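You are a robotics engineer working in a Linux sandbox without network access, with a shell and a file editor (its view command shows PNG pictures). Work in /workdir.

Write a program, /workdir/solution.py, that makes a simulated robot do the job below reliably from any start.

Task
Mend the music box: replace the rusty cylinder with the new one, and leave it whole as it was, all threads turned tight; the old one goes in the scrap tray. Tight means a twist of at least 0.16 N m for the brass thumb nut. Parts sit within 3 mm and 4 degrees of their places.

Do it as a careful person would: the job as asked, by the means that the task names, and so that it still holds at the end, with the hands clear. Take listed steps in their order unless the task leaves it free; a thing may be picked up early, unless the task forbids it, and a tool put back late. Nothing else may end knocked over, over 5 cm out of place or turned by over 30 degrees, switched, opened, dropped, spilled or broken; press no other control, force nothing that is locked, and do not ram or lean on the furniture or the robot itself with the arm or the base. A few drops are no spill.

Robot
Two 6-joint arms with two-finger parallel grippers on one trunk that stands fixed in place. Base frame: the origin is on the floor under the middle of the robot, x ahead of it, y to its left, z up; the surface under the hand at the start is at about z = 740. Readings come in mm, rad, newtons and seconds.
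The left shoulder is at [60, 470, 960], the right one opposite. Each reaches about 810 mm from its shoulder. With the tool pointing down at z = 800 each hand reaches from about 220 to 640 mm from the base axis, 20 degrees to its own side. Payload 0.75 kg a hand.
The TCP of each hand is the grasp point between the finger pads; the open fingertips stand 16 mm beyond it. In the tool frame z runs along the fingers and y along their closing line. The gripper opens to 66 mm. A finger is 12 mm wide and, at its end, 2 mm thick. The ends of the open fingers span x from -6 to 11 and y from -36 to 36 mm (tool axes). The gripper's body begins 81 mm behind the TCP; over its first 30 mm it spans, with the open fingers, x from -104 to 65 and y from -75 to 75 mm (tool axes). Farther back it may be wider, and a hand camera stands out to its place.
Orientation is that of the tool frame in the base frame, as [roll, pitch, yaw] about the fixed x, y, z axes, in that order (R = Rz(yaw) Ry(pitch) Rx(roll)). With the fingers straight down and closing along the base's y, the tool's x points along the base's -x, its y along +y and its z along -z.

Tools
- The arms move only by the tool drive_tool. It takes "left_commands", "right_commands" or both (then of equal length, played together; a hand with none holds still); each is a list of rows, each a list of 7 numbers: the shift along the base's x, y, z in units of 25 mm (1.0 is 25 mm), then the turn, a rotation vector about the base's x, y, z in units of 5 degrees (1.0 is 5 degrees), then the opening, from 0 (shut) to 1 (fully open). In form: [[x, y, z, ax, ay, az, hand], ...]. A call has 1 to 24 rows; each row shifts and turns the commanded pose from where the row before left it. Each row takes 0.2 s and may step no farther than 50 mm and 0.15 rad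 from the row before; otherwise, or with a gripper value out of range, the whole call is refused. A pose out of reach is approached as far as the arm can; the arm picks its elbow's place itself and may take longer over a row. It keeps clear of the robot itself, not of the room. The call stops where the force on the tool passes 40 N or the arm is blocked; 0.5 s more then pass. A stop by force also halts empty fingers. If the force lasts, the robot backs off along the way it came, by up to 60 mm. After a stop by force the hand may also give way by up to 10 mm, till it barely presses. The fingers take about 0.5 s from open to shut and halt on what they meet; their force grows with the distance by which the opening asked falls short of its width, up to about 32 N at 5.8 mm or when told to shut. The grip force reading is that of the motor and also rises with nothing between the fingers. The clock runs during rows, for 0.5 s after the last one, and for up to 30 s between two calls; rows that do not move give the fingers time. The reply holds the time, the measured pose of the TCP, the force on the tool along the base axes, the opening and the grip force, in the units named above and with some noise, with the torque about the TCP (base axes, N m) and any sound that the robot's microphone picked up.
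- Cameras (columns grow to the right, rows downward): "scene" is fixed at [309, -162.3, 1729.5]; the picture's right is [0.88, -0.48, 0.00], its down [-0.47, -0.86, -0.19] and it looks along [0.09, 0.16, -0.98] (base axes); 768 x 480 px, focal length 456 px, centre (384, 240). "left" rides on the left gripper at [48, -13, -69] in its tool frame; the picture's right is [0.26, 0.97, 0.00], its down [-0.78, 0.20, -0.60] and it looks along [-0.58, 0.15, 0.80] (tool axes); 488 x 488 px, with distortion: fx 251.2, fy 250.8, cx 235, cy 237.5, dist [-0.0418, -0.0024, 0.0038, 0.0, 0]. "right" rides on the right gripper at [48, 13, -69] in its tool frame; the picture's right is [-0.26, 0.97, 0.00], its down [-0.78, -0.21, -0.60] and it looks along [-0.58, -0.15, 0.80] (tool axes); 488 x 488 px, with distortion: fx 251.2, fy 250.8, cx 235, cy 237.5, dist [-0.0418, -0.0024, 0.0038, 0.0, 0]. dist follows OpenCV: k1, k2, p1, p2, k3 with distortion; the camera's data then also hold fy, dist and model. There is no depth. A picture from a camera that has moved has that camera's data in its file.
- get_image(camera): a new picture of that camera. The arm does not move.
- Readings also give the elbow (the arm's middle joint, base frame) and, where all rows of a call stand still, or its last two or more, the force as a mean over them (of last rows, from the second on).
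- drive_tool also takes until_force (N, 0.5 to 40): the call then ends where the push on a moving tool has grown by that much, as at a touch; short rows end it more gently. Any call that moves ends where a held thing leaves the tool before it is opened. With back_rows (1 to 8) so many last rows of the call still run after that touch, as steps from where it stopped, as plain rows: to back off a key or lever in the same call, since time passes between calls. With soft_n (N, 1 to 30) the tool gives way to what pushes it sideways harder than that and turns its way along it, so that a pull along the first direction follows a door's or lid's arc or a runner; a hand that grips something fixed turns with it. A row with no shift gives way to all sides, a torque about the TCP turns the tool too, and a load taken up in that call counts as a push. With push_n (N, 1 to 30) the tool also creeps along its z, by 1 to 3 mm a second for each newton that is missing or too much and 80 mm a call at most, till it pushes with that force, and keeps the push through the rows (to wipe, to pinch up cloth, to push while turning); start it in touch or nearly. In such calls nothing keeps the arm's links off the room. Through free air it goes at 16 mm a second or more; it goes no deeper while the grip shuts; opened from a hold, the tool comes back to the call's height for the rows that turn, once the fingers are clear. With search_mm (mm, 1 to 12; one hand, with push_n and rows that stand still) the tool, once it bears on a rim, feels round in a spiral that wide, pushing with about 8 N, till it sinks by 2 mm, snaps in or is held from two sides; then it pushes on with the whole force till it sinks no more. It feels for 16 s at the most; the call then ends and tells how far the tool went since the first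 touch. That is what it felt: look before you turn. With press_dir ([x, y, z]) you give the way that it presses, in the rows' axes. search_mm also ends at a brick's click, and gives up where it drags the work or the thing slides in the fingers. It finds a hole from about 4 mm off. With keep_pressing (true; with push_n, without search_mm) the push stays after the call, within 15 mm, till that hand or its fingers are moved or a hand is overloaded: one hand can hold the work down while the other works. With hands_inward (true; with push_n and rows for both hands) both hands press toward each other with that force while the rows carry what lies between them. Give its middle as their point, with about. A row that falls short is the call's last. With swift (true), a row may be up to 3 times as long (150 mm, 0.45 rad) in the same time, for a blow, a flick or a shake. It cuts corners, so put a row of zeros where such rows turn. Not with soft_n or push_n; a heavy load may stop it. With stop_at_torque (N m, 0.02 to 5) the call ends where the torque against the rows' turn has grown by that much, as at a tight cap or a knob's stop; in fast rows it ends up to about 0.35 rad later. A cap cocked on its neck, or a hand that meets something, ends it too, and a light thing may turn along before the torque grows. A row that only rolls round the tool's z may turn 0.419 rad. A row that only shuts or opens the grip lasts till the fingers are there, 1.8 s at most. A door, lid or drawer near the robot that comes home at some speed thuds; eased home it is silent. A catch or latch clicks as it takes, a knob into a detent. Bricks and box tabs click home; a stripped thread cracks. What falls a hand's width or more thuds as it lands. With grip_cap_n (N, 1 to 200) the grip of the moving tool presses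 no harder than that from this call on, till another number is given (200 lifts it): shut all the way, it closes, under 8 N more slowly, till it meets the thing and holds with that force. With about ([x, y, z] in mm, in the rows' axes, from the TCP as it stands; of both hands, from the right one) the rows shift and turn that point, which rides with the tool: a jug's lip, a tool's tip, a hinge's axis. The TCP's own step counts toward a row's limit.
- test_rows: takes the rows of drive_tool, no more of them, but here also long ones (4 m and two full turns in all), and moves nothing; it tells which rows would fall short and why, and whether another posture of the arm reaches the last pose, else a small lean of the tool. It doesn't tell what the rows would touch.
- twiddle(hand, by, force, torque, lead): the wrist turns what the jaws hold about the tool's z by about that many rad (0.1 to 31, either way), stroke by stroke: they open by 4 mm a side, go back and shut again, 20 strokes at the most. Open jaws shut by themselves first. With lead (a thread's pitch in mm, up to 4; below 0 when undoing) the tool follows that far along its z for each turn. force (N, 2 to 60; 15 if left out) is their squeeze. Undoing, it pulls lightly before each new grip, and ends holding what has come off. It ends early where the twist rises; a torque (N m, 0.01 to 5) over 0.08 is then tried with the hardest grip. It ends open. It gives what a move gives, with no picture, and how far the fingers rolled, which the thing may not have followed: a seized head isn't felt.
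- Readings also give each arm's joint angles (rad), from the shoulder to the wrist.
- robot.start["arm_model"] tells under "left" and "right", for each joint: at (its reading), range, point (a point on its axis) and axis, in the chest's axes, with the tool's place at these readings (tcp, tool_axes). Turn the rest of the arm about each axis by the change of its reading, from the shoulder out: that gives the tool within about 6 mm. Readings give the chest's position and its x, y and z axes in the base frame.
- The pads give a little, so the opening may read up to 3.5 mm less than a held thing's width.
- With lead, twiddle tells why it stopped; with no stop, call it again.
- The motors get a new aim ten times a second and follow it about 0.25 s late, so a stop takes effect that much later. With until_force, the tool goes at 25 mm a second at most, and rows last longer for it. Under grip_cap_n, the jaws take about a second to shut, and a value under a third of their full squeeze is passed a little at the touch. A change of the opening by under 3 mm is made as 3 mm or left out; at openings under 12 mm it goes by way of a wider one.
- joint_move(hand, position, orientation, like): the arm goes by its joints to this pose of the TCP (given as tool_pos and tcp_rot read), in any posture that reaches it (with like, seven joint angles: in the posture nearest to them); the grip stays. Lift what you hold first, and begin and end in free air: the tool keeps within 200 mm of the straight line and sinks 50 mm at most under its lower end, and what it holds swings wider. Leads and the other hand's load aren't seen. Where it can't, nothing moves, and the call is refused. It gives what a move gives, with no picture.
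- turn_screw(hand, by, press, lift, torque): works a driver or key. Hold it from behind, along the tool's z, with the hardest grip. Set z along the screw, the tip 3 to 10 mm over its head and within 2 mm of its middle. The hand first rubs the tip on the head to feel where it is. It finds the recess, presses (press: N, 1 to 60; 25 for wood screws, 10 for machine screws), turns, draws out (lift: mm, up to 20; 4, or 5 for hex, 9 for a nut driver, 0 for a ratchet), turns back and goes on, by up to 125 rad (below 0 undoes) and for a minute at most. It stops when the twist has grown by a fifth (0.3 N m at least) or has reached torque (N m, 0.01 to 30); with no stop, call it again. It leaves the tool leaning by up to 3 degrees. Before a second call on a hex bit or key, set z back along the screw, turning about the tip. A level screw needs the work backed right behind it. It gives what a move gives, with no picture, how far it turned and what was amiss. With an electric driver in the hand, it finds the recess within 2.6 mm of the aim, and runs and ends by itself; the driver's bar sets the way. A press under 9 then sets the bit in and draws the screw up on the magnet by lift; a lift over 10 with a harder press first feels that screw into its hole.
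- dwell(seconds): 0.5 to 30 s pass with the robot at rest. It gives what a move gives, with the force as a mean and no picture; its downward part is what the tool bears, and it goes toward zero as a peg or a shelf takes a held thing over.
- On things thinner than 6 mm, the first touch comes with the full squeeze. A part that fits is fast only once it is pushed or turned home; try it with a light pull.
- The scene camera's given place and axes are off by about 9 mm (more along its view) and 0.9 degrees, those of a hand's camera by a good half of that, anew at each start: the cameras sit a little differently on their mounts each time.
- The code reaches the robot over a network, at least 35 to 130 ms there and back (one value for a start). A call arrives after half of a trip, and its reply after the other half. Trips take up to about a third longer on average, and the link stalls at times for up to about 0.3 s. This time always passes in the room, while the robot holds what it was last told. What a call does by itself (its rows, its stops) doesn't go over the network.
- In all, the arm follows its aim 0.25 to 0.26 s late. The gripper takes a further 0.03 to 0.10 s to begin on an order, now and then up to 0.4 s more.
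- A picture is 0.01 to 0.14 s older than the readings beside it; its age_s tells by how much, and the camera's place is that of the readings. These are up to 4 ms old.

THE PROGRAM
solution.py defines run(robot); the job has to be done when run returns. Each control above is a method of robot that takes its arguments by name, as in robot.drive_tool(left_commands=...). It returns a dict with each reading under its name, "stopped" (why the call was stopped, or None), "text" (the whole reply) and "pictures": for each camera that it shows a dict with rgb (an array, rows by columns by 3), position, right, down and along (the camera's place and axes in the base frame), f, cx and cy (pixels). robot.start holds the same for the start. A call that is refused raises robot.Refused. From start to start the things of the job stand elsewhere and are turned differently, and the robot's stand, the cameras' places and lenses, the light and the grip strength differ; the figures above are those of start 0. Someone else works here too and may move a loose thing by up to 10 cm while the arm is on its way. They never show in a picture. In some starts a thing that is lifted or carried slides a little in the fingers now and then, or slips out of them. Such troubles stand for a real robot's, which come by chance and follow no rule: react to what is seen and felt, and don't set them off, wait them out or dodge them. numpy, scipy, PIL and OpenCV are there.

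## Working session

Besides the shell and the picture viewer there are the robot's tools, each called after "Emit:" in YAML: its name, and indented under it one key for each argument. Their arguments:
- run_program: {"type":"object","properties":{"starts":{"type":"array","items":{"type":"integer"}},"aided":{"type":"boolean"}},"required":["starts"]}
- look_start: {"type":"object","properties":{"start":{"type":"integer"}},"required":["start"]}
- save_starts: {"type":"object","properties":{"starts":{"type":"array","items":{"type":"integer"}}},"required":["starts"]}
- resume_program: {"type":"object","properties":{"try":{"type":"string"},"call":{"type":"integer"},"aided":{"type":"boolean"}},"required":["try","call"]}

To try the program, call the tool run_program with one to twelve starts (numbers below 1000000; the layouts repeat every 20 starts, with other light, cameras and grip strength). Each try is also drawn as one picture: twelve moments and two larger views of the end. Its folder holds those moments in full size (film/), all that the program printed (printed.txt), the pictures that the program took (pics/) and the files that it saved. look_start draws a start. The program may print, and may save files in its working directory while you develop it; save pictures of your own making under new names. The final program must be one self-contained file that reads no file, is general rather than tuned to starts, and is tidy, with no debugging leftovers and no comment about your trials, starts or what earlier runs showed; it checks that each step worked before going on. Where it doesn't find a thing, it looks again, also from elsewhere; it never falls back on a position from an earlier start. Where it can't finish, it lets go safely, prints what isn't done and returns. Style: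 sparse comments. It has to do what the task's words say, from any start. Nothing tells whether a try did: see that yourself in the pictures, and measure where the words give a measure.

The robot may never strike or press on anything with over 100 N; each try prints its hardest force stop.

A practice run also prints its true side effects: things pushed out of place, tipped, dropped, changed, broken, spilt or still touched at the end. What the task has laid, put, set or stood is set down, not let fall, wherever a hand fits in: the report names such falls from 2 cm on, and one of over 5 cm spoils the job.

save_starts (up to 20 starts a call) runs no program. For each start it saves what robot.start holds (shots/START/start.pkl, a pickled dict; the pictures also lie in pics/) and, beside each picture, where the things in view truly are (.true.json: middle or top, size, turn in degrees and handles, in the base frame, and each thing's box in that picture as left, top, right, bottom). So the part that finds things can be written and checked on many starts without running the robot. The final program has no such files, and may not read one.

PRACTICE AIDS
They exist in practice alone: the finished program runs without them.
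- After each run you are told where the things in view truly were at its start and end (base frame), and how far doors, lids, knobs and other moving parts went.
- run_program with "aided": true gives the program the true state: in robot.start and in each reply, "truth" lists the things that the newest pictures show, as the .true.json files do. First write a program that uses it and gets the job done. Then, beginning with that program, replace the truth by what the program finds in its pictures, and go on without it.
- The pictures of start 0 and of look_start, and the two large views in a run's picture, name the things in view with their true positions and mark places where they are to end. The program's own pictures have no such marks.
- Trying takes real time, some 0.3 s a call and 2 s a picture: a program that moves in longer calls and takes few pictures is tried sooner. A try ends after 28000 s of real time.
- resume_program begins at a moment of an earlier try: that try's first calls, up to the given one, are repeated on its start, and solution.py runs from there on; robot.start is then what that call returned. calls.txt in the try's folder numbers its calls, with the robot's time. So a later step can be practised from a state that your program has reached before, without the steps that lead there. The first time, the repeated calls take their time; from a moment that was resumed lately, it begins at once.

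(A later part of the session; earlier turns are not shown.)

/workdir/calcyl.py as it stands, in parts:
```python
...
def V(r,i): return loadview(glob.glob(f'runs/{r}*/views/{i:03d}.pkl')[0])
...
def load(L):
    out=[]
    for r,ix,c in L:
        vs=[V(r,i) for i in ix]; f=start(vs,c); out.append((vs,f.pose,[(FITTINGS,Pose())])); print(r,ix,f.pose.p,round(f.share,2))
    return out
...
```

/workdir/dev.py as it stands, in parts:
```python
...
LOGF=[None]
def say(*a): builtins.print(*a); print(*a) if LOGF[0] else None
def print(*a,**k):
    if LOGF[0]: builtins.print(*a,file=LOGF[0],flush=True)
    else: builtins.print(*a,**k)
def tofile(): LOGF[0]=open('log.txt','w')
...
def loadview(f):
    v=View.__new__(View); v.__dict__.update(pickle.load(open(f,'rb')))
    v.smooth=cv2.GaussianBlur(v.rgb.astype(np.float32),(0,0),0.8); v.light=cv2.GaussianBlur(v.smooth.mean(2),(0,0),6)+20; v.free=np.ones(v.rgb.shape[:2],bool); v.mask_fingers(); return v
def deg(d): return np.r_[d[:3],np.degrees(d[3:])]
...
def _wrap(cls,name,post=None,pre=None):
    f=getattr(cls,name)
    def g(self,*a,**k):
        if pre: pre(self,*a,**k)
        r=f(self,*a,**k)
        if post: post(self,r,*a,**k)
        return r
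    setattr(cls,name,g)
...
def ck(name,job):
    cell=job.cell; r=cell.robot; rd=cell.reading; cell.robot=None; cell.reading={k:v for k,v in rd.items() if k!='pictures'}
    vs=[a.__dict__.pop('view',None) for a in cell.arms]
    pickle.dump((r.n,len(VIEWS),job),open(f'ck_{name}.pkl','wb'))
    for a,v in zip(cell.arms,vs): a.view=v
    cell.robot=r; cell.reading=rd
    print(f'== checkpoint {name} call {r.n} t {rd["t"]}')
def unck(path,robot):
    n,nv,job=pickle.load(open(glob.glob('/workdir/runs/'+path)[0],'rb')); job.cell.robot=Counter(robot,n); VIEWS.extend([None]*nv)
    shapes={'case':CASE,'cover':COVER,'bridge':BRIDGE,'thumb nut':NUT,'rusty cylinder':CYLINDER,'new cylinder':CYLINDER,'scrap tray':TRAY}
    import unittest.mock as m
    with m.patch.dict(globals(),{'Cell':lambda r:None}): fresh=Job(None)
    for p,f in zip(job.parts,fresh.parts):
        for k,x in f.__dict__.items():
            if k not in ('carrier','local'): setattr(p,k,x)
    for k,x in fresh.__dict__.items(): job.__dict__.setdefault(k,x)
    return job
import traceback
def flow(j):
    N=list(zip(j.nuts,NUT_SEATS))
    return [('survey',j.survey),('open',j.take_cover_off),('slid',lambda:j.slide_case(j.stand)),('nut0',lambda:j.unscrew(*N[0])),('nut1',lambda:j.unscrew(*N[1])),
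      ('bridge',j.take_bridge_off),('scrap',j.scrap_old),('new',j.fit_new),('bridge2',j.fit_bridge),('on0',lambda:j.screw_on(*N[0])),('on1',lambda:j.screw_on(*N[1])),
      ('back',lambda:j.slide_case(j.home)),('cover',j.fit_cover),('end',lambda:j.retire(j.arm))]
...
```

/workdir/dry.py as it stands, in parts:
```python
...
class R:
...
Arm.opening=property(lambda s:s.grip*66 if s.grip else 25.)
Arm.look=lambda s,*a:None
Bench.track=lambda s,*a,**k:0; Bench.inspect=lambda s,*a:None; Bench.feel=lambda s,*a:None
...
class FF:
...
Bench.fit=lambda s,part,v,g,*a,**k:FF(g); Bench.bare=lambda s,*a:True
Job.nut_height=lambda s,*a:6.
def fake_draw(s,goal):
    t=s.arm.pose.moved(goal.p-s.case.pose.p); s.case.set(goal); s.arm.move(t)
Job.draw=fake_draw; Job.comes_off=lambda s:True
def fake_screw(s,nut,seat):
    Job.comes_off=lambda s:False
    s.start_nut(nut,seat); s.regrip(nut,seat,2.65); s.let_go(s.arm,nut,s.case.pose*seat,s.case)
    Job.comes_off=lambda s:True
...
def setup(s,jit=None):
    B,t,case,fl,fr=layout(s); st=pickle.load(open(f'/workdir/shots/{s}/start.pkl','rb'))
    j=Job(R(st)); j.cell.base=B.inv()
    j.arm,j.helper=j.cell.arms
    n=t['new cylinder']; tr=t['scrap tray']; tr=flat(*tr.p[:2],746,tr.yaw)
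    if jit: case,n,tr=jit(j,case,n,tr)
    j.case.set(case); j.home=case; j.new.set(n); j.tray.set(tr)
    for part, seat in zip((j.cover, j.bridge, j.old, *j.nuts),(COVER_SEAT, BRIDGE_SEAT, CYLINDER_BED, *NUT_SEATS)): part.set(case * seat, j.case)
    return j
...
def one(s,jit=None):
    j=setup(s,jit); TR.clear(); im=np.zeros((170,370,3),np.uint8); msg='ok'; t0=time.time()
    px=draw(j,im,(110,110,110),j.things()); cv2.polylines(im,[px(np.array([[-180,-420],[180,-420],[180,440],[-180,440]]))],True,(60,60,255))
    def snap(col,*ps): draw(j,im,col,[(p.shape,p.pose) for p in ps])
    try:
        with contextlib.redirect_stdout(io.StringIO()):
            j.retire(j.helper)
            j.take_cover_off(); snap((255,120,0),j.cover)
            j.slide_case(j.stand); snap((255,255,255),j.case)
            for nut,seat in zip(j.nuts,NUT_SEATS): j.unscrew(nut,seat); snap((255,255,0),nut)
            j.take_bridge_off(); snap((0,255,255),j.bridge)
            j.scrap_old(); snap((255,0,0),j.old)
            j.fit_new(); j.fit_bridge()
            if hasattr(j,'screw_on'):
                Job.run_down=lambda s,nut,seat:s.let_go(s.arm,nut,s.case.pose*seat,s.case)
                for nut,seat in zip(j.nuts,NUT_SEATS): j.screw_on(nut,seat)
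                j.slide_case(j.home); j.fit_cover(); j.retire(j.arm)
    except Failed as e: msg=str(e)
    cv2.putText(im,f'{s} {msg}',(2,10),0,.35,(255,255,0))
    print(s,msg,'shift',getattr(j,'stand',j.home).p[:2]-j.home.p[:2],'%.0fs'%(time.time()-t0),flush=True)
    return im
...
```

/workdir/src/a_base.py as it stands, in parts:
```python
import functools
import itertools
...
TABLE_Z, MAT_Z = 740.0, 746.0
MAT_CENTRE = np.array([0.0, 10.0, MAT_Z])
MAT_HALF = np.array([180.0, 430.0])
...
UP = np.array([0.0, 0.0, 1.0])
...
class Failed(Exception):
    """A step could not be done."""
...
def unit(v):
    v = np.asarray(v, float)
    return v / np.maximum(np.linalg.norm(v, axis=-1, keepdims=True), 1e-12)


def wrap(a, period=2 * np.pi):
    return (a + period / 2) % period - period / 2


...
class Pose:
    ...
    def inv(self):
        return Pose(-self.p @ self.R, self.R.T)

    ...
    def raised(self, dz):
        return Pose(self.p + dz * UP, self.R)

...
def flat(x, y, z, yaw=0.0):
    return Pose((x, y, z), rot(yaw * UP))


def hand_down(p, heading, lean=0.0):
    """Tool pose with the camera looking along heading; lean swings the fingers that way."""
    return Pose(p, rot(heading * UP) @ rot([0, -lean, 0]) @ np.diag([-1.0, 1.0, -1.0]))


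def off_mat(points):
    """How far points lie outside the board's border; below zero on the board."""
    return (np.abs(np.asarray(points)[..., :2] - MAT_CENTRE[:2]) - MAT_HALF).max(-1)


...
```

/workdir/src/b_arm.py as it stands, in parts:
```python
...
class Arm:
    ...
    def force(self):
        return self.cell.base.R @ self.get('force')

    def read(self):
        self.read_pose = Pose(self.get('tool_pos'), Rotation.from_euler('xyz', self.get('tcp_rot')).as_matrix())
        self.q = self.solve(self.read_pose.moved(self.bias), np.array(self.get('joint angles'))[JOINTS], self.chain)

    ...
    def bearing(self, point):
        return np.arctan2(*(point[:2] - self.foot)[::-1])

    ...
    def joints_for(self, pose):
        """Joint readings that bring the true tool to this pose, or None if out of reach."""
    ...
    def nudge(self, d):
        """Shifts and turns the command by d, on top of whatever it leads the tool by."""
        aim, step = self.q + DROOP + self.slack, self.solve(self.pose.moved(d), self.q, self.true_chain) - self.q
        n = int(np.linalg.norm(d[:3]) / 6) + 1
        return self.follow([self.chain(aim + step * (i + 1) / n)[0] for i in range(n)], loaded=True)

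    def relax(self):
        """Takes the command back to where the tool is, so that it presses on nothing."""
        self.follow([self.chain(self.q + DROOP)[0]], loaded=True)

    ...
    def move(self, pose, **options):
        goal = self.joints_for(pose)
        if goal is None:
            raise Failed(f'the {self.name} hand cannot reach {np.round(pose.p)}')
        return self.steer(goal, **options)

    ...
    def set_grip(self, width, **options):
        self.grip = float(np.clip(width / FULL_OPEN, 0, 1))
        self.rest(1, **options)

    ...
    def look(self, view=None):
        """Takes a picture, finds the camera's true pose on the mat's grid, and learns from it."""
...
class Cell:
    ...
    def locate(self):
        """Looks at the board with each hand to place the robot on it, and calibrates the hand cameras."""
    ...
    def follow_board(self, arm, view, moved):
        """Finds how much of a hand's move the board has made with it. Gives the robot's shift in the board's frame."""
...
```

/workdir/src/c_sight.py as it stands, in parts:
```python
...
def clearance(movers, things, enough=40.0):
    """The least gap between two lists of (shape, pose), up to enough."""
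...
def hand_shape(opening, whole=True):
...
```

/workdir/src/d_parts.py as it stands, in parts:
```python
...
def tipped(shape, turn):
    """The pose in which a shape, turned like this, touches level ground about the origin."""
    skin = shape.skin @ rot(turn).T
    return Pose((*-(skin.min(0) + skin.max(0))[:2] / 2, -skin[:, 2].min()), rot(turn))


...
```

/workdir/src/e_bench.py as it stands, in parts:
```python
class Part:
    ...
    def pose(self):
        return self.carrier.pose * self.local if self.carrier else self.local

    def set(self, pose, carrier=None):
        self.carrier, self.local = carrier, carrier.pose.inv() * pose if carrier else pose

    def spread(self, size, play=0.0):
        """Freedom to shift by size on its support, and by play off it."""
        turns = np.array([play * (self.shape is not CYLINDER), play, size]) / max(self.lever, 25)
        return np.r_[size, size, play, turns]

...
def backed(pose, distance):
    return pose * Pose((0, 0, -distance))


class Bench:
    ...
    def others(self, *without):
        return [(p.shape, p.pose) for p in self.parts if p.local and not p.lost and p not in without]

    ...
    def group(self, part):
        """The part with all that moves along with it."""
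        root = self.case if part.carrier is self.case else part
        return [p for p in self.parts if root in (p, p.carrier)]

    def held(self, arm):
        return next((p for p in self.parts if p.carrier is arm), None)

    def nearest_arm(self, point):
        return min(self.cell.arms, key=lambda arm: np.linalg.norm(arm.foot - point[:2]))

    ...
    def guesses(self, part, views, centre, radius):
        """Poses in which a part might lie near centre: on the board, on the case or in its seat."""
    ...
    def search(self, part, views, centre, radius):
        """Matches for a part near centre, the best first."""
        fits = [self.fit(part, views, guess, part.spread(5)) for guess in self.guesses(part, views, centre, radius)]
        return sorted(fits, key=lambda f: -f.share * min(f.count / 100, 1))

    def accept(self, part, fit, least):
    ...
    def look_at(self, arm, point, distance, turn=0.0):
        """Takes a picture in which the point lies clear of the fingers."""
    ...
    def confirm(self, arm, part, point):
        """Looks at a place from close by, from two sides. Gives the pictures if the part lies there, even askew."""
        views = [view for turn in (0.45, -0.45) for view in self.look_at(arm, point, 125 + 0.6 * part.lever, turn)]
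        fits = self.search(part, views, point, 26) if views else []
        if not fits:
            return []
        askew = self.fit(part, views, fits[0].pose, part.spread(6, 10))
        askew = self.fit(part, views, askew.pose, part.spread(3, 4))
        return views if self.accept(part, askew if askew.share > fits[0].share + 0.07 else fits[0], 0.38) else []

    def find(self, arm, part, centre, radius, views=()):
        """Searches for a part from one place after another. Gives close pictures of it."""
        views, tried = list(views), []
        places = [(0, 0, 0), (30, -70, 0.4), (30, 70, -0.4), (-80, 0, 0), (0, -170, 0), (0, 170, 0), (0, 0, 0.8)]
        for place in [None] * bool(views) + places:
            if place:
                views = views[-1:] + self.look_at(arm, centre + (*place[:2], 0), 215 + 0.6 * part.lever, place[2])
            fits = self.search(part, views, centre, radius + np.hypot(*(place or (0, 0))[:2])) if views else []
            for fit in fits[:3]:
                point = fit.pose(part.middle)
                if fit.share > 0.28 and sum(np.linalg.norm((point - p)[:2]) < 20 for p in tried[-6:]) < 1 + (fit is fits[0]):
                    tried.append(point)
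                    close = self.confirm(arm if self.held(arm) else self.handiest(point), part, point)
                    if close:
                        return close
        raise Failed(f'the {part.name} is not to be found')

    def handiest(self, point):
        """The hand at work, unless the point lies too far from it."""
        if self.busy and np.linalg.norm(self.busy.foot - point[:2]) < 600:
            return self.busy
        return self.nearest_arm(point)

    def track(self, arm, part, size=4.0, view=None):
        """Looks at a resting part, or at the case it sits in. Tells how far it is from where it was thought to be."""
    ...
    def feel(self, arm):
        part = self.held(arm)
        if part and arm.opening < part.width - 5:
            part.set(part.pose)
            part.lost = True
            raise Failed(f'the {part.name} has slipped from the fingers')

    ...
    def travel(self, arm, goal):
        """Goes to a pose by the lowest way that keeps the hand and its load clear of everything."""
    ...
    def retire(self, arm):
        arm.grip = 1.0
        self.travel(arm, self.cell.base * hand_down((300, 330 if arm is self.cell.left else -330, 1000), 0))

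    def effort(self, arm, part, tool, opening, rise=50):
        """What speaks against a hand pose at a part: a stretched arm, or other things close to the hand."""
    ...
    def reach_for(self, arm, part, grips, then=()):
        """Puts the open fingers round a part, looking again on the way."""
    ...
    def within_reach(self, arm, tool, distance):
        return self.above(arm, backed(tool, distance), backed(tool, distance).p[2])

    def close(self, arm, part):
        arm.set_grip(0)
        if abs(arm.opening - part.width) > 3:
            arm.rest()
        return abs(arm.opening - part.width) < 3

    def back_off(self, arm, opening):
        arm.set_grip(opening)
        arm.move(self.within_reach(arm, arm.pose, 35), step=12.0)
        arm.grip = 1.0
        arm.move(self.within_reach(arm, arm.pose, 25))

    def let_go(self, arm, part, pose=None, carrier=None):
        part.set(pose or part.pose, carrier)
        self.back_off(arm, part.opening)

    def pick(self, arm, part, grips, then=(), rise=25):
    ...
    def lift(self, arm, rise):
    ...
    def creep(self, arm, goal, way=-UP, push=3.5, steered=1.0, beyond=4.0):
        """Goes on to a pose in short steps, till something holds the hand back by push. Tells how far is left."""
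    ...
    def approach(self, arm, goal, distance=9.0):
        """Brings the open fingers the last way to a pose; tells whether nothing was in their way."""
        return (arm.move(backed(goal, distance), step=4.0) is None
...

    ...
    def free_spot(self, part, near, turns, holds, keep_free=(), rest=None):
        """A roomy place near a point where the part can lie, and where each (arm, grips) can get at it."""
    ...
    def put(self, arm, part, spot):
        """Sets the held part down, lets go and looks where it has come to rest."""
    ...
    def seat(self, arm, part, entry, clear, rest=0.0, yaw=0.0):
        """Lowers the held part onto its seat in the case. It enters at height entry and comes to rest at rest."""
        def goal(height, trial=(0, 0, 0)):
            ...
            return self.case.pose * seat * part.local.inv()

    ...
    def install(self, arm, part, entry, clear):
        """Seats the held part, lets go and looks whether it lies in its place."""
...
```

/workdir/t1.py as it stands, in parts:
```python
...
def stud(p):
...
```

```bash
cd /workdir && cat > src/f_job.py <<'E'
NUT_GRIP = (0, 0, 29.5)
NUT_GRIPS = [(0.0, hand_down(NUT_GRIP, heading)) for heading in np.arange(12) * np.pi / 6]
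MOST_LEAN = 0.72
STROKE = 5.3
LIFT = 11.5
TWIST_WANTED, TWIST_ENOUGH = 0.22, 0.185


def cylinder_grips(shifts=(0, -10, 10, -20, 20)):
    return [(abs(x) / 10, hand_down((2 + x, 0, 11), heading)) for x in shifts for heading in (0, np.pi)]


def bridge_grips(leans):
    return [(5 * abs(lean), Pose((0, 0, 19.5)) * backed(hand_down((0, 0, 0), heading, lean), 9.0))
            for heading in (0, np.pi) for lean in leans]


def fallen_nut_grips(tilt):
    """Grips across the head of a nut that is tipped about its y axis; leaning ones let the hand turn it farther."""
    return [(30 * (MOST_LEAN - lean) + (depth - 8) / 2,
             Pose((0, 0, 21.4), rot([0, lean - tilt, 0])) * hand_down((0, 0, depth), heading) * Pose((-2.5, 0, 0)))
            for lean in (MOST_LEAN, 0.6, 0.4, 0.2, 0, -0.3) for depth in (8, 11, 13) for heading in (0, np.pi)]


class Job(Bench):
    def __init__(self, robot):
        super().__init__(robot)
        self.arm, self.helper = self.cell.arms
        self.home = self.stand = self.way = None

    def steps(self):
        first, second = self.nuts
        return [('find the music box, the new cylinder and the tray', self.survey),
                ('take the cover off', self.take_cover_off),
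                ('draw the case within reach', lambda: self.slide_case(self.stand)),
                ('undo the first thumb nut', lambda: self.unscrew(first)),
                ('undo the second thumb nut', lambda: self.unscrew(second)),
                ('take the bridge off', self.take_bridge_off),
                ('put the rusty cylinder in the scrap tray', self.scrap_old),
                ('fit the new cylinder', self.fit_new),
                ('fit the bridge', self.fit_bridge),
                ('tighten the first thumb nut', lambda: self.screw_on(first)),
                ('tighten the second thumb nut', lambda: self.screw_on(second)),
                ('slide the case back', lambda: self.slide_case(self.home)),
                ('put the cover on', self.fit_cover),
                ('take the hands away', lambda: self.retire(self.busy))]

    def attempt(self, step):
        """Does a step. After a mishap it frees the hands, finds what has fallen and starts the step over."""
        for tries_left in range(5, -1, -1):
            try:
                self.free_hands()
                for part in self.parts:
                    if part.lost:
                        below = part.pose(part.middle) * (1, 1, 0) + MAT_Z * UP
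                        self.find(self.handiest(below), part, below, 130)
                return step()
            except (Failed, self.cell.robot.Refused) as mishap:
                if not tries_left:
                    raise Failed(str(mishap))
                print(f'Starting the step over: {mishap}')

    def free_hands(self):
        for arm in self.cell.arms:
            self.feel(arm)
            if self.held(arm):
                self.park(self.held(arm), arm.pose.p)
            elif arm.grip < 1:
                self.back_off(arm, max(arm.opening + 10, 30))

    def give_up(self):
        """Puts down what is held, at the worst straight below the hand, and takes the hands away."""
        for _ in range(3):
            try:
                self.free_hands()
                return self.busy and self.retire(self.busy)
            except (Failed, self.cell.robot.Refused):
                for arm in filter(self.held, self.cell.arms):
                    self.creep(arm, arm.pose.raised(TABLE_Z - arm.pose.p[2]))
                    self.held(arm).set(self.held(arm).pose)

    def survey(self):
        self.overviews = self.overviews or self.cell.locate()
        self.find(self.helper, self.tray, np.array([0, -230, MAT_Z]), 220)
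        self.find(self.helper, self.new, np.array([-40, -230, MAT_Z]), 220, [self.helper.view])
        views = self.find(self.arm, self.cover, np.array([20, 100, MAT_Z + 100]), 200)
        under = self.cover.pose * COVER_SEAT.inv()
        fits = [self.fit(self.case, views, flat(*under.p[:2], MAT_Z, under.yaw + turn), self.case.spread(1.5))
                for turn in (0, np.pi)]
        print('! case', [round(f.share, 2) for f in fits])
        self.case.set(max(fits, key=lambda f: f.share).pose)
        for part in (self.cover, self.bridge, self.old, *self.nuts):
            part.set(self.case.pose * part.seat, self.case)

    def plan(self):
        """Chooses where the case is to stand for the work. Drawn straight across its length, it would tip."""
        self.home = self.stand = self.case.pose
        self.way = [(CASE, self.home)]
        tools = [seat * hand_down(NUT_GRIP, 0) for seat in NUT_SEATS] + [CYLINDER_SEAT * cylinder_grips()[0][1]]
        things = self.things(*self.group(self.case), self.cover)
        corners = np.array(list(itertools.product((-119, 143), (-60, 60), [0])))
        room = min(12, clearance(self.way, things) - 0.5)
        inward = unit(np.r_[self.arm.foot - self.home.p[:2], 0])

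        def cost(shift):
            stretch = max(self.arm.stretch(self.home.moved(shift) * tool) for tool in tools)
            askew = max(abs(unit(shift) @ self.home.R[:, 1]) - 0.72, 0) + max(0.72 - unit(shift) @ inward, 0)
            return (max(stretch - 550, 0) / 4) ** 2 + np.linalg.norm(shift) * 0.5 + (40 + 1000 * askew) * shift.any()

        for shift in sorted(np.array(list(itertools.product(range(-200, 41, 8), range(-40, 241, 8), [0]))), key=cost):
            way = [(CASE, self.home.moved(shift * t)) for t in np.linspace(1, 0, 7)]
            if not shift.any() or off_mat(way[0][1](corners)).max() < 0 and clearance(way, things) > room:
                self.stand, self.way = way[0][1], way
                return

    def fetch(self, arm, part, grips, then=(), rise=25):
        """Picks a part up. If it lies out of this hand's reach, the other one first puts it between them."""
        if part in self.nuts:
            self.stand_up(part)
        elif part.shape is CYLINDER and not part.carrier:
            self.roll_to_suit(self.nearest_arm(part.pose.p), part, grips)
        other = self.helper if arm is self.arm else self.arm
        efforts = [min(self.effort(a, part, part.pose * grip, part.opening) for _, grip in grips) for a in (arm, other)]
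        if efforts[0] > 8 and other.stretch(part.pose * grips[0][1]) < arm.stretch(part.pose * grips[0][1]):
            self.pick(other, part, grips, rise=rise)
            holds = [(other, [part.local.inv()]), (arm, [grip for _, grip in grips[:2]])]
            between = (arm.foot + other.foot) / 2 + (200, 0)
            self.put(other, part, self.free_spot(part, between, np.pi / 8 * np.arange(-6, 7), holds))
        self.pick(arm, part, grips, then, rise)

    def roll_to_suit(self, arm, cylinder, grips):
        """A cylinder looks the same however it is rolled: takes it to be rolled as suits the hand."""
        roll = np.arctan2(cylinder.pose.R[2, 1], cylinder.pose.R[2, 2])
        poses = {angle: cylinder.pose * Pose(R=rot([angle - roll, 0, 0])) for angle in (0, -0.3, 0.3, -0.56, 0.56)}
        cylinder.set(poses[min(poses, key=lambda angle: 6 * abs(angle) + min(
            self.effort(arm, cylinder, poses[angle] * grip, cylinder.opening) for _, grip in grips[:2]))])

    def stand_up(self, nut):
        """Sets a fallen nut on its stem, in as many goes as the wrist needs."""
        for _ in range(6):
            tilt, arm = nut.pose.tilt, self.handiest(nut.pose.p)
            if tilt < 0.3:
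                return
            heading = np.arctan2(*nut.pose.R[1::-1, 2]) if tilt < 2.9 else arm.bearing(nut.pose.p)
            nut.set(Pose(nut.pose.p, rot(heading * UP) @ rot([0, tilt, 0])))
            spins = [flat(0, 0, 0, spin) for spin in np.arange(8 if tilt > 2.9 else 1) * np.pi / 4]
            self.pick(arm, nut, [(cost, spin * grip) for cost, grip in fallen_nut_grips(tilt) for spin in spins])
            axis = nut.local.R[:, 2]
            spin = np.arctan2(*(nut.local.R.T @ -UP)[1::-1]) + np.pi
            nut.set(nut.pose * flat(0, 0, 0, spin), arm)
            rest = tipped(NUT, (0, max(np.arccos(-axis[2]) - MOST_LEAN - 0.02, 0), 0))
            holds = [(arm, [nut.local.inv()])]
            self.put(arm, nut, self.free_spot(nut, nut.pose.p, np.pi / 6 * np.arange(-5, 7), holds, rest=rest))
        raise Failed('a fallen thumb nut does not stand up')

    def knob_grips(self):
        out = self.arm.bearing(self.case.pose.p) - self.case.pose.yaw
        return [(6 * lean + abs(turn), Pose((0, 0, 87.7)) * backed(hand_down((0, 0, 0), out + turn, lean), 3.3))
                for lean in (0, 0.12, 0.24, 0.36, 0.48) for turn in (0, -0.5, 0.5)]

    def park(self, part, near):
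        """Puts a held part aside, out of the way of the work to come."""
        arm, keep_free = part.carrier, [(hand_shape(50), self.stand * CYLINDER_SEAT * cylinder_grips()[0][1])]
        if part is self.cover:
            near, keep_free = np.array([20, MAT_CENTRE[1] + MAT_HALF[1] + 70]), keep_free + self.way
        turns = 0.4 * np.arange(-4, 5) if part.period or part.local.tilt < 2.9 else [0]
        rest = NUT_RESTS[1] if part in self.nuts and part.local.tilt < 2.4 else None
        self.put(arm, part, self.free_spot(part, near, turns, [(arm, [part.local.inv()])], keep_free, rest))

    def take_cover_off(self):
        self.plan()
        self.pick(self.arm, self.cover, self.knob_grips(), rise=80 if self.cover.carrier else 40)
        self.park(self.cover, None)

    def slide_case(self, goal):
        """Draws the case over the board by its bridge."""
        arm, case = self.arm, self.case
        for _ in range(3):
            if np.linalg.norm(goal.p - case.pose.p) < 18:
                return
            grips = bridge_grips((0, 0.15, -0.15, 0.3, -0.3, 0.45, -0.45))
            self.reach_for(arm, self.bridge, grips, [goal * BRIDGE_SEAT])
            if self.close(arm, self.bridge):
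                self.draw(goal)
                arm.relax()
            self.let_go(arm, self.bridge, carrier=case)
            self.track(arm, case)
        if np.linalg.norm(goal.p - case.pose.p) > 30:
            raise Failed('the case does not slide')

    def draw(self, goal):
        """The hand bears half the weight, so that the board stays put, and leads sideways, where the arm is soft."""
        arm, case, level = self.arm, self.case, self.arm.pose.p[2]
        way = unit(goal.p - case.pose.p)
        for _ in range(90):
            before, left = arm.pose, goal.p - case.pose.p
            out = unit(np.r_[before.p[:2] - arm.foot, 0])
            axes = np.array([out, np.cross(UP, out), UP]).T
            if left @ out * np.sign(way @ out) < 1.0:
                return
            aim, pull = unit(left + 8 * way) @ axes, -arm.force @ axes
            lead = (6.5 * aim + LIFT * UP - pull) * (0, 2.2, 0.2)
            lead[2] = min(lead[2], level + 3.5 - before.p[2])
            step = aim * min(np.linalg.norm(left), 8) * (abs(lead[1]) < 7 and lead[2] < 1.2)
            turn = np.clip(0.3 * wrap(goal.yaw - case.pose.yaw), -0.012, 0.012) * step.any()
            stopped = arm.nudge(np.r_[axes @ (step + lead), 0, 0, turn * (abs(arm.get('torque')[2]) < 0.2)])
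            moved = (arm.pose.p - before.p) * (1, 1, 0)
            print('   draw', left @ axes, 'pull', pull, 'cmd', step + lead, 'moved', moved @ axes, 'z %.1f op %.1f' % (arm.pose.p[2], arm.opening))
            if stopped or abs(arm.opening - self.bridge.width) > 1.3:
                return
            if np.linalg.norm(moved) > 1:
                view = arm.snap()
                shift = self.cell.follow_board(arm, view, moved)
                if off_mat(self.cover.pose.p) > 0:
                    self.cover.set(shift * self.cover.pose)
                case.set(shift * case.pose.moved(moved))
                if not self.accept(case, self.fit(case, [arm.look(view)], case.pose, case.spread(4)), 0.3):
                    return

    def wrist_at(self, point, angle):
        """The upright tool at a point, turned so that the last joint stands at this angle."""
        tool = hand_down(point, self.arm.bearing(point))
        q = self.arm.joints_for(tool)
        if q is None:
            raise Failed('a thumb nut is out of reach')
        return hand_down(point, self.arm.bearing(point) + angle - q[5])

    def on_stud(self, nut):
        """Whether a nut is on its stud. If so, it goes with the case."""
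        off = (self.case.pose * nut.seat).inv() * nut.pose
        if np.linalg.norm(off.p[:2]) > 3 or abs(off.p[2] - 3) > 5.5 or off.tilt > 0.25:
            return False
        nut.set(self.case.pose * nut.seat.raised(off.p[2]), self.case)
        return True

    def reach_for_stud(self, nut, angle):
        self.reach_for(self.arm, nut, [(0, nut.pose.inv() * self.wrist_at(nut.pose(NUT_GRIP), angle))])

    def regrip(self, nut, angle):
        """Lets go of a nut on its stud, winds the wrist back and takes it again. Tells how high it stands."""
        arm = self.arm
        arm.set_grip(nut.opening)
        arm.roll(angle - arm.q[5])
        self.track(arm, self.case, 1.5)
        fit = self.fit(nut, [arm.view], nut.pose, (0.5, 0.5, 2.0, 0, 0, 0))
        height = fit.pose.p[2] - (self.case.pose * nut.seat).p[2]
        nut.local = nut.seat.raised(height)
        tool = self.wrist_at(nut.pose(NUT_GRIP), angle)
        if np.linalg.norm(tool.p - arm.pose.p) > 12:
            self.reach_for_stud(nut, angle)
        elif np.linalg.norm((tool.p - arm.pose.p) / [1.3, 1.3, 2.0]) > 1:
            arm.move(tool.raised(15), step=8.0)
            self.approach(arm, tool)
        if not self.close(arm, nut):
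            nut.set(nut.pose)
            nut.lost = True
            raise Failed('the fingers do not close on a thumb nut')
        return height

    def comes_off(self):
        """Tries the held nut with a light pull."""
        arm, start = self.arm, self.arm.pose
        arm.move(start.raised(1.5))
        for _ in range(8):
            if arm.force[2] < -7.5:
                break
            if arm.pose.p[2] > start.p[2] + 4:
                return True
            arm.nudge(np.r_[1.5 * UP, 0, 0, 0])
        arm.relax()
        return False

    def unscrew(self, nut):
        if self.on_stud(nut):
            self.turn_off(nut)
        else:
            self.fetch(self.arm, nut, NUT_GRIPS)
        self.park(nut, self.case.pose(nut.seat.p) + (0, 140, 0))

    def turn_off(self, nut):
        arm = self.arm
        self.reach_for_stud(nut, -STROKE / 2)
        for _ in range(14):
            height = self.regrip(nut, -STROKE / 2)
            arm.roll(STROKE)
            nut.local = nut.seat.raised(min(height + STROKE / 2 / np.pi, 6.5))
            grip = arm.pose.inv() * nut.pose
            if height > 5.4 and self.comes_off():
                nut.set(arm.pose * grip, arm)
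                return self.lift(arm, 20)
        raise Failed('a thumb nut does not come off')

    def take_bridge_off(self):
        self.fetch(self.arm, self.bridge, bridge_grips([0]), rise=30)
        self.park(self.bridge, self.case.pose.p + (0, 140, 0))

    def scrap_old(self):
        arm, old = self.helper, self.old
        self.fetch(arm, old, cylinder_grips([0]) if old.carrier else cylinder_grips(), rise=40)
        for _ in range(3):
            self.travel(arm, self.within_reach(arm, self.tray_spot() * old.local.inv(), 70))
            if self.track(arm, self.tray) < 10:
                break
        self.put(arm, old, self.tray_spot())
        self.track(arm, self.tray, view=arm.view)
        if np.any(np.abs((self.tray.pose.inv() * old.pose)([(-58, 0, 0), (58, 0, 0)])) > (94, 54, 26)):
            raise Failed('the rusty cylinder does not lie in the tray')

    def tray_spot(self):
        tray, old = self.tray.pose, self.old
        beds = [tray * flat(x, y, 5.0, yaw) * LYING for x in (0, -15, 15) for y in (0, -12, 12) for yaw in (0, np.pi)]
        return min(beds, key=lambda bed: self.effort(self.helper, old, bed * old.local.inv(), old.opening)
                   + np.linalg.norm(bed.p[:2] - tray.p[:2]) / 10 + 0.1 * abs(wrap(bed.yaw - old.pose.yaw)))

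    def fit_new(self):
        self.fetch(self.arm, self.new, cylinder_grips(), [self.case.pose * CYLINDER_SEAT])
        self.install(self.arm, self.new, 19, 45)

    def fit_bridge(self):
        self.fetch(self.arm, self.bridge, bridge_grips([0]), [self.case.pose * BRIDGE_SEAT])
        self.install(self.arm, self.bridge, 13, 30)

    def start_nut(self, nut):
        """Sets a nut on its stud and gives it a first turn, till it holds against a light pull."""
        arm = self.arm
        self.fetch(arm, nut, NUT_GRIPS)
        for _ in range(4):
            tool = self.wrist_at((self.case.pose * nut.seat)(NUT_GRIP), STROKE / 2)
            self.seat(arm, nut, 8, 30, 6.5, (tool * nut.local).yaw - self.case.pose.yaw)
            arm.nudge(np.r_[-1.5 * UP, 0, 0, 0])
            arm.roll(-STROKE, stop_at_torque=0.12)
            self.feel(arm)
            if not self.comes_off():
                return nut.set(self.case.pose * nut.seat.raised(5.7), self.case)
            self.lift(arm, 20)
        raise Failed('a thumb nut does not take on its thread')

    def twist(self):
        readings = [self.arm.get('torque')[2]]
        for _ in range(2):
            self.arm.rest(1)
            readings.append(self.arm.get('torque')[2])
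        return np.mean(readings)

    def tighten(self, idle):
        """Turns the held nut on in small steps till it is tight or the pads slip. Tells the twist reached."""
        arm, twists = self.arm, [0.0]
        start = arm.pose
        for _ in range(20):
            arm.roll(-0.05)
            twists.append(self.twist() - idle)
            if np.mean(twists[-2:]) > TWIST_WANTED or np.linalg.norm((arm.pose.p - start.p)[:2]) > 2.0:
                break
        print('twists', np.round(twists, 3), 'idle', idle, 'grip', arm.get('finger_force'))
        return np.convolve(twists, [0.5, 0.5], 'valid').max()

    def screw_on(self, nut):
        arm, idle, stops = self.arm, [0.03], 0
        if self.on_stud(nut) and nut.local.p[2] < nut.seat.p[2] + 4.5:
            self.reach_for_stud(nut, STROKE / 2)
        else:
            if nut.carrier:
                self.unscrew(nut)
            self.start_nut(nut)
        for _ in range(18):
            height = self.regrip(nut, STROKE / 2)
            print('height', height)
            if stops and height < 0.9:
                if self.tighten(max(np.median(idle), 0.02)) > TWIST_ENOUGH:
                    return self.let_go(arm, nut, carrier=self.case)
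                continue
            if stops > 2:
                self.unscrew(nut)
                raise Failed('a thumb nut binds on its thread')
            start = arm.q[5]
            stops = stops + 1 if arm.roll(-STROKE, 0.4 if height > 1.6 else 0.13, stop_at_torque=0.08) else 0
            nut.local = nut.seat.raised(max(height - (start - arm.q[5]) / 2 / np.pi, 0))
            if height > 1.6 and not stops:
                idle.append(self.twist())
        raise Failed('a thumb nut does not turn tight')

    def fit_cover(self):
        self.pick(self.arm, self.cover, self.knob_grips(), [self.case.pose * COVER_SEAT])
        self.install(self.arm, self.cover, 6.2, 80)


def run(robot):
    job = Job(robot)
    steps = job.steps()
    for done, (_, step) in enumerate(steps):
        try:
            job.attempt(step)
        except Failed as reason:
            job.give_up()
            print(f'Gave up: {reason}. Not done: {"; ".join(what for what, _ in steps[done:])}.')
            return
    print('The music box is mended and the rusty cylinder is in the scrap tray.')
E
grep -n "stop_at_torque\|def roll" src/*.py | head
```

```text
src/b_arm.py:183:    def roll(self, angle, step=0.4, **options):
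src/f_job.py:131:    def roll_to_suit(self, arm, cylinder, grips):
src/f_job.py:331:            arm.roll(-STROKE, stop_at_torque=0.12)
src/f_job.py:376:            stops = stops + 1 if arm.roll(-STROKE, 0.4 if height > 1.6 else 0.13, stop_at_torque=0.08) else 0
```

```bash
cd /workdir && python3 - <<'E'
def sub(path,a,b):
    s=open(path).read(); assert s.count(a)==1,(path,a,s.count(a)); open(path,'w').write(s.replace(a,b))
J='src/f_job.py'; B='src/e_bench.py'
sub(J,"[(30 * (MOST_LEAN - lean) + (depth - 8) / 2,","[(30 * max(tilt - lean - MOST_LEAN, 0) + abs(lean) + (depth - 8) / 2,")
sub(J,'''            axis = nut.local.R[:, 2]
            spin = np.arctan2(*(nut.local.R.T @ -UP)[1::-1]) + np.pi
            nut.set(nut.pose * flat(0, 0, 0, spin), arm)
            rest = tipped(NUT, (0, max(np.arccos(-axis[2]) - MOST_LEAN - 0.02, 0), 0))
            holds = [(arm, [nut.local.inv()])]
            self.put(arm, nut, self.free_spot(nut, nut.pose.p, np.pi / 6 * np.arange(-5, 7), holds, rest=rest))
''','''            self.park(nut, nut.pose.p)
''')
sub(J,'''        if part is self.cover:
            near, keep_free = np.array([20, MAT_CENTRE[1] + MAT_HALF[1] + 70]), keep_free + self.way
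        turns = 0.4 * np.arange(-4, 5) if part.period or part.local.tilt < 2.9 else [0]
        rest = NUT_RESTS[1] if part in self.nuts and part.local.tilt < 2.4 else None
''','''        turns, rest = 0.4 * np.arange(-4, 5) if part.period else [0], None
        if part is self.cover:
            near, keep_free = np.array([20, MAT_CENTRE[1] + MAT_HALF[1] + 70]), keep_free + self.way
        elif part in self.nuts and part.local.tilt < 2.9:
            part.local = part.local * flat(0, 0, 0, np.arctan2(*part.local.R[2, 1::-1]))
            turns = np.pi / 6 * np.arange(-5, 7)
            rest = tipped(NUT, (0, max(np.pi - part.local.tilt - MOST_LEAN, 0), 0))
''')
sub(J,'''        self.plan()
        self.pick(self.arm, self.cover, self.knob_grips(), rise=80 if self.cover.carrier else 40)
''','''        self.pick(self.arm, self.cover, self.knob_grips(), rise=80 if self.cover.carrier else 40)
        self.plan()
''')
sub(J,'''            part.set(self.case.pose * part.seat, self.case)

''','''            part.set(self.case.pose * part.seat, self.case)
        self.plan()

''')
sub(J,"max(arm.opening + 10, 30))","max(arm.opening + 12 * (arm.grip == 0), 30))")
sub(J,'''        for _ in range(3):
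            try:
                self.free_hands()
                return self.busy and self.retire(self.busy)
            except (Failed, self.cell.robot.Refused):
                for arm in filter(self.held, self.cell.arms):
                    self.creep(arm, arm.pose.raised(TABLE_Z - arm.pose.p[2]))
                    self.held(arm).set(self.held(arm).pose)
''','''        for again in range(3):
            with contextlib.suppress(Exception):
                for arm in filter(self.held, self.cell.arms if again else ()):
                    self.creep(arm, arm.pose.raised(TABLE_Z - arm.pose.p[2]))
                    self.held(arm).set(self.held(arm).pose)
                self.free_hands()
                return self.busy and self.retire(self.busy)
''')
sub(J,'''            except (Failed, self.cell.robot.Refused) as mishap:
                if not tries_left:
                    raise Failed(str(mishap))
                print(f'Starting the step over: {mishap}')
''','''            except Exception as mishap:
                if not tries_left:
                    raise Failed(str(mishap)) from mishap
                print(f'Starting the step over: {mishap}')
''')
sub(J,"efforts = [min(self.effort(a, part, part.pose * grip, part.opening) for _, grip in grips) for a in (arm, other)]\n        if efforts[0] > 8 and","effort = min(self.effort(arm, part, part.pose * grip, part.opening) for _, grip in grips)\n        if effort > 8 and")
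sub('src/a_base.py','import functools','import contextlib\nimport functools')
s=open(B).read()
a=s.index("        views, tried = list(views), []"); b=s.index("        raise Failed(f'the {part.name} is not to be found')")
s=s[:a]+'''        views, tried = list(views), []
        places = [(0, 0, 0), (30, -70, 0.4), (30, 70, -0.4), (-80, 0, 0), (0, -170, 0), (0, 170, 0), (0, 0, 0.8)]
        for dx, dy, turn in [(0, 0, None)] * bool(views) + places:
            if turn is not None:
                views = views[-1:] + self.look_at(arm, centre + (dx, dy, 0), 215 + 0.6 * part.lever, turn)
            for fit in self.search(part, views, centre, radius + np.hypot(dx, dy))[:4]:
                point = fit.pose(part.middle)
                if fit.share > 0.3 and all(np.linalg.norm(point - other) > 20 for other in tried):
                    tried.append(point)
                    close = self.confirm(arm if self.held(arm) else self.handiest(point), part, point)
                    if close:
                        return close
'''+s[b:]
open(B,'w').write(s)
sub(B,'''        fits = [self.fit(part, views, guess, part.spread(5)) for guess in self.guesses(part, views, centre, radius)]
''','''        guesses = self.guesses(part, views, centre, radius) if views else []
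        fits = [self.fit(part, views, guess, part.spread(5)) for guess in guesses]
''')
sub(B,"fits = self.search(part, views, point, 26) if views else []","fits = self.search(part, views, point, 26)")
s=open('dev.py').read()
s=s[:s.index('def flow(j):')]+'''NAMES='survey open slid nut0 nut1 bridge scrap new bridge2 on0 on1 back cover end'.split()
def _guard(j,name,step):
    def g():
        try: return step()
        except Exception as e:
            print(traceback.format_exc()); say('! mishap in',name,repr(e),'call',j.cell.robot.n); j.nm=getattr(j,'nm',0)+1; ck('mishap%d'%j.nm,j); raise
    return g
def play(j,after=None,until=None):
    steps=list(zip(NAMES,[s for _,s in j.steps()]))
    for name,step in steps[NAMES.index(after)+1 if after else 0:NAMES.index(until)+1 if until else None]:
        try: j.attempt(_guard(j,name,step))
        except Failed as e:
            print(traceback.format_exc()); say('FAILED in',name,repr(e),'call',j.cell.robot.n); ck('fail',j)
            j.give_up()
            return
        ck(name,j)
    say('done',j.cell.robot.n,j.cell.reading['t'])
_wrap(Bench,'confirm',pre=lambda s,arm,part,p: print(' > confirm',part.name,p),post=lambda s,r,arm,part,p: print('! confirm',part.name,bool(r),part.local and part.pose(part.middle),part.local and 'tilt %.0f'%np.degrees(part.pose.tilt)))
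'''
s=s.replace("if k not in ('carrier','local'): setattr(p,k,x)","if k not in ('carrier','local','lost'): setattr(p,k,x)\n        p.__dict__.setdefault('lost',False)")
open('dev.py','w').write(s)
s=open('dry.py').read()
s=s.replace("Job.nut_height=lambda s,*a:6.\n","Job.regrip=lambda s,nut,a:(s.arm.move(s.wrist_at(nut.pose(NUT_GRIP),a)),6.)[1]\nBench.find=lambda s,*a,**k:None\n")
s=s.replace('''def fake_screw(s,nut,seat):''','def fake_screw(s,nut):').replace("s.start_nut(nut,seat); s.regrip(nut,seat,2.65); s.let_go(s.arm,nut,s.case.pose*seat,s.case)","s.start_nut(nut); s.regrip(nut,2.65); s.let_go(s.arm,nut,s.case.pose*nut.seat,s.case)")
s=s.replace("CYLINDER_BED","CYLINDER_SEAT").replace("for nut,seat in zip(j.nuts,NUT_SEATS): j.unscrew(nut,seat)","for nut in j.nuts: j.unscrew(nut)").replace("for nut,seat in zip(j.nuts,NUT_SEATS): j.screw_on(nut,seat)","for nut in j.nuts: j.screw_on(nut)").replace("Arm.look=lambda s,*a:None","Arm.look=lambda s,*a:None; Arm.view=None")
open('dry.py','w').write(s)
E
(time python3 dry.py 0 1 2 3 4 5 6 7 8 9 > /tmp/d1.txt 2>&1 &  python3 dry.py 10 11 12 13 14 15 16 17 18 19 > /tmp/d2.txt 2>&1; wait); cat /tmp/d1.txt /tmp/d2.txt
```

```text
0 ok shift [-24.  96.] 18s
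1 ok shift [-16.  72.] 19s
2 ok shift [-80.  72.] 21s
3 ok shift [-24.  48.] 20s
4 ok shift [0. 0.] 20s
5 ok shift [0. 0.] 19s
6 ok shift [-40.  40.] 16s
7 ok shift [-24.  80.] 17s
8 ok shift [-64.  72.] 17s
9 ok shift [-64. 144.] 18s
10 ok shift [0. 0.] 16s
11 ok shift [-40.  88.] 19s
12 ok shift [0. 0.] 20s
13 ok shift [0. 0.] 18s
14 ok shift [-24.  32.] 19s
15 ok shift [-40.  32.] 18s
16 ok shift [-72. 160.] 20s
17 ok shift [  0. 112.] 19s
18 ok shift [-16. 160.] 16s
19 ok shift [-56.  72.] 17s
real	3m5.779s
user	3m4.207s
sys	0m0.131s
```

```bash
cd /workdir && cat > t7.py <<'E'
from calcyl import *
import time
class R: 
    start=pickle.load(open('shots/5/start.pkl','rb')); Refused=Exception
import dev
j=unck('030_start205/ck_fail.pkl',R()); nut=j.nuts[0]; nut.lost=True
dev.LOGF[0]=open('/dev/null','w')
for ix in ([68],[69],[70,71],[73,75],[74]):
    vs=[V('031',i) for i in ix]; t=time.time()
    fits=j.search(nut,vs,np.array([53,176,746.]),130)
    say(ix,vs[0].pose.p,len(fits),'%.1fs'%(time.time()-t),[(np.round(f.pose(nut.middle)).tolist(),round(np.degrees(f.pose.tilt)),round(f.share,2)) for f in fits[:5]])
j=unck('030_start206/ck_on0.pkl',R()); nut=j.nuts[1]; say(nut.pose.p)
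for ix in ([89],[90],[91],[90,91],[92,93]):
    vs=[V('030_start206',i) for i in ix]; t=time.time()
    fits=j.search(nut,vs,nut.pose.p,130)
    say(ix,vs[0].pose.p,len(fits),'%.1fs'%(time.time()-t),[(np.round(f.pose(nut.middle)).tolist(),round(np.degrees(f.pose.tilt)),round(f.share,2)) for f in fits[:5]])
E
python3 t7.py 2>&1 | sed 's/np.float64//g; s/np.float32//g'
```

```text
Traceback (most recent call last):
  File "/workdir/t7.py", line 6, in <module>
    j=unck('030_start205/ck_fail.pkl',R()); nut=j.nuts[0]; nut.lost=True
  File "/workdir/dev.py", line 100, in unck
    with m.patch.dict(globals(),{'Cell':lambda r:None}): fresh=Job(None)
                                                               ~~~^^^^^^
  File "/workdir/src/f_job.py", line 28, in __init__
    self.arm, self.helper = self.cell.arms
                            ^^^^^^^^^^^^^^
AttributeError: 'NoneType' object has no attribute 'arms'
```

```bash
cd /workdir && sed -i "s/{'Cell':lambda r:None}/{'Cell':lambda r:job.cell}/" dev.py && python3 t7.py 2>&1 | sed 's/np.float64//g; s/np.float32//g'
```

```text
[68] [  -4.84  263.03 1008.48] 17 3.3s [([45.0, 229.0, 757.0], 71, (0.62)), ([40.0, 235.0, 759.0], 0, (0.38)), ([42.0, 226.0, 757.0], 71, (0.37)), ([45.0, 229.0, 759.0], 90, (0.37)), ([-7.0, 178.0, 803.0], 71, (0.36))]
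[69] [ 18.81 249.55 982.98] 20 2.9s [([45.0, 229.0, 757.0], 71, (0.57)), ([42.0, 234.0, 759.0], 0, (0.4)), ([49.0, 229.0, 759.0], 180, (0.36)), ([42.0, 233.0, 759.0], 180, (0.36)), ([50.0, 232.0, 759.0], 90, (0.32))]
[70, 71] [ 18.35 211.58 981.61] 28 6.2s [([45.0, 229.0, 757.0], 71, (0.54)), ([54.0, 117.0, 830.0], 90, (0.38)), ([14.0, 133.0, 830.0], 180, (0.35)), ([54.0, 109.0, 830.0], 90, (0.33)), ([46.0, 235.0, 757.0], 71, (0.32))]
[73, 75] [ 82.38 249.39 978.68] 19 4.5s [([45.0, 229.0, 757.0], 71, (0.51)), ([41.0, 232.0, 759.0], 180, (0.29)), ([47.0, 227.0, 759.0], 0, (0.28)), ([110.0, 228.0, 759.0], 180, (0.27)), ([49.0, 236.0, 757.0], 71, (0.25))]
[74] [-65.16 276.75 864.93] 14 1.5s [([45.0, 229.0, 757.0], 71, (0.65)), ([109.0, 229.0, 759.0], 180, (0.34)), ([47.0, 234.0, 757.0], 71, (0.33)), ([44.0, 234.0, 759.0], 90, (0.27)), ([44.0, 233.0, 759.0], 90, (0.26))]
[ 58.5  308.05 746.  ]
[89] [ 94.64 277.61 868.98] 15 1.5s [([-66.0, 416.0, 759.0], 0, (0.17)), ([-23.0, 437.0, 759.0], 90, (0.17)), ([11.0, 413.0, 759.0], 0, (0.15)), ([2.0, 422.0, 757.0], 71, (0.15)), ([-8.0, 436.0, 759.0], 90, (0.15))]
[90] [   4.42  333.68 1019.24] 26 3.6s [([98.0, 243.0, 759.0], 90, (0.51)), ([94.0, 247.0, 759.0], 180, (0.45)), ([3.0, 250.0, 803.0], 71, (0.4)), ([99.0, 242.0, 757.0], 71, (0.4)), ([90.0, 251.0, 759.0], 0, (0.39))]
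[91] [  28.17  246.08 1020.82] 17 3.4s [([99.0, 242.0, 759.0], 90, (0.45)), ([96.0, 246.0, 757.0], 71, (0.32)), ([94.0, 252.0, 759.0], 180, (0.32)), ([94.0, 248.0, 757.0], 71, (0.32)), ([103.0, 248.0, 757.0], 71, (0.32))]
[90, 91] [   4.42  333.68 1019.24] 30 7.2s [([98.0, 242.0, 759.0], 90, (0.47)), ([94.0, 247.0, 759.0], 180, (0.4)), ([-33.0, 253.0, 830.0], 90, (0.39)), ([90.0, 251.0, 759.0], 0, (0.35)), ([99.0, 242.0, 757.0], 71, (0.34))]
[92, 93] [  43.16  417.13 1017.72] 26 7.0s [([98.0, 243.0, 759.0], 90, (0.56)), ([92.0, 248.0, 759.0], 180, (0.38)), ([95.0, 248.0, 757.0], 71, (0.38)), ([98.0, 244.0, 759.0], 180, (0.37)), ([94.0, 252.0, 757.0], 71, (0.34))]
```

```bash
cd /workdir && python3 - <<'E'
def sub(path,a,b):
    s=open(path).read(); assert s.count(a)==1,(path,a,s.count(a)); open(path,'w').write(s.replace(a,b))
B='src/e_bench.py'
sub(B,'''        return sorted(fits, key=lambda f: -f.share * min(f.count / 100, 1))
''','''        for shape, twin in self.others(part):
            fits = [f for f in fits if shape is not part.shape or np.linalg.norm(f.pose(part.middle) - twin(part.middle)) > 18]
        return sorted(fits, key=lambda f: -f.share * min(f.count / 100, 1))
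''')
sub(B,"        return views if self.accept(part, askew if askew.share > fits[0].share + 0.07 else fits[0], 0.38) else []","        fit = askew if askew.share > fits[0].share + 0.07 else fits[0]\n        print('! cshare %.2f %.2f' % (fits[0].share, askew.share))\n        return views if self.accept(part, fit, 0.38 if part.period else 0.44) else []")
E
cat > solution.py <<'E'
import sys; sys.path.insert(0,'/workdir')
from dev import *
def run(robot):
    tofile(); j=unck('030_start205/ck_fail.pkl',robot); j.nuts[0].lost=True
    play(j,'bridge2','on0')
E
```

```text
(no output)
```

Emit:
resume_program:
  try: "030_start205"
  call: 517
  aided: true

```text
start 205: the program ran to its end; ended at 1608 s after 712 calls; force stops 0; side effects: none; picture: runs/032_start205/film.png
truly, at the start (base frame, mm): walnut music box case middle [395.0, 128.0, 788.0], turned -85.0 degrees; new cylinder middle [319.0, -145.0, 760.0], turned 133.0 degrees; steel bridge middle [406.0, 139.0, 830.0], turned -85.0 degrees; glazed cover middle [394.0, 138.0, 832.0], turned -85.0 degrees; brass thumb nut middle [400.0, 221.0, 836.0], turned -85.0 degrees; brass thumb nut middle [413.0, 58.0, 836.0], turned -85.0 degrees; rusty cylinder middle [406.0, 139.0, 815.0], turned -85.0 degrees; scrap tray top [449.0, -162.0, 750.0], turned -88.0 degrees; blue craft board middle [353.0, 96.0, 755.0], turned -88.0 degrees; scrap tray middle [449.0, -162.0, 759.0], turned -88.0 degrees; music box leaflet middle [692.0, 96.0, 873.0], turned -86.0 degrees
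truly, at the end (base frame, mm): walnut music box case middle [393.0, 129.0, 788.0], turned -84.0 degrees; new cylinder middle [404.0, 140.0, 815.0], turned -84.0 degrees; steel bridge middle [405.0, 140.0, 830.0], turned -84.0 degrees; glazed cover middle [351.0, 610.0, 787.0], turned 6.0 degrees; brass thumb nut middle [396.0, 223.0, 836.0], turned -53.0 degrees; brass thumb nut middle [451.0, 314.0, 759.0], turned 179.0 degrees; rusty cylinder middle [457.0, -161.0, 765.0], turned 93.0 degrees; scrap tray top [450.0, -162.0, 750.0], turned -88.0 degrees; blue craft board middle [354.0, 96.0, 755.0], turned -88.0 degrees; music box leaflet middle [692.0, 96.0, 873.0], turned -86.0 degrees; scrap tray middle [450.0, -162.0, 759.0], turned -88.0 degrees; keepsake box middle [545.0, -500.0, 764.0], turned -90.0 degrees
! mishap in on0 Failed('the thumb nut lies otherwise than it did') call 551
! mishap in on0 Failed('a fallen thumb nut does not stand up') call 773
! mishap in on0 Failed('a fallen thumb nut does not stand up') call 992
done 1229 1607.9
```

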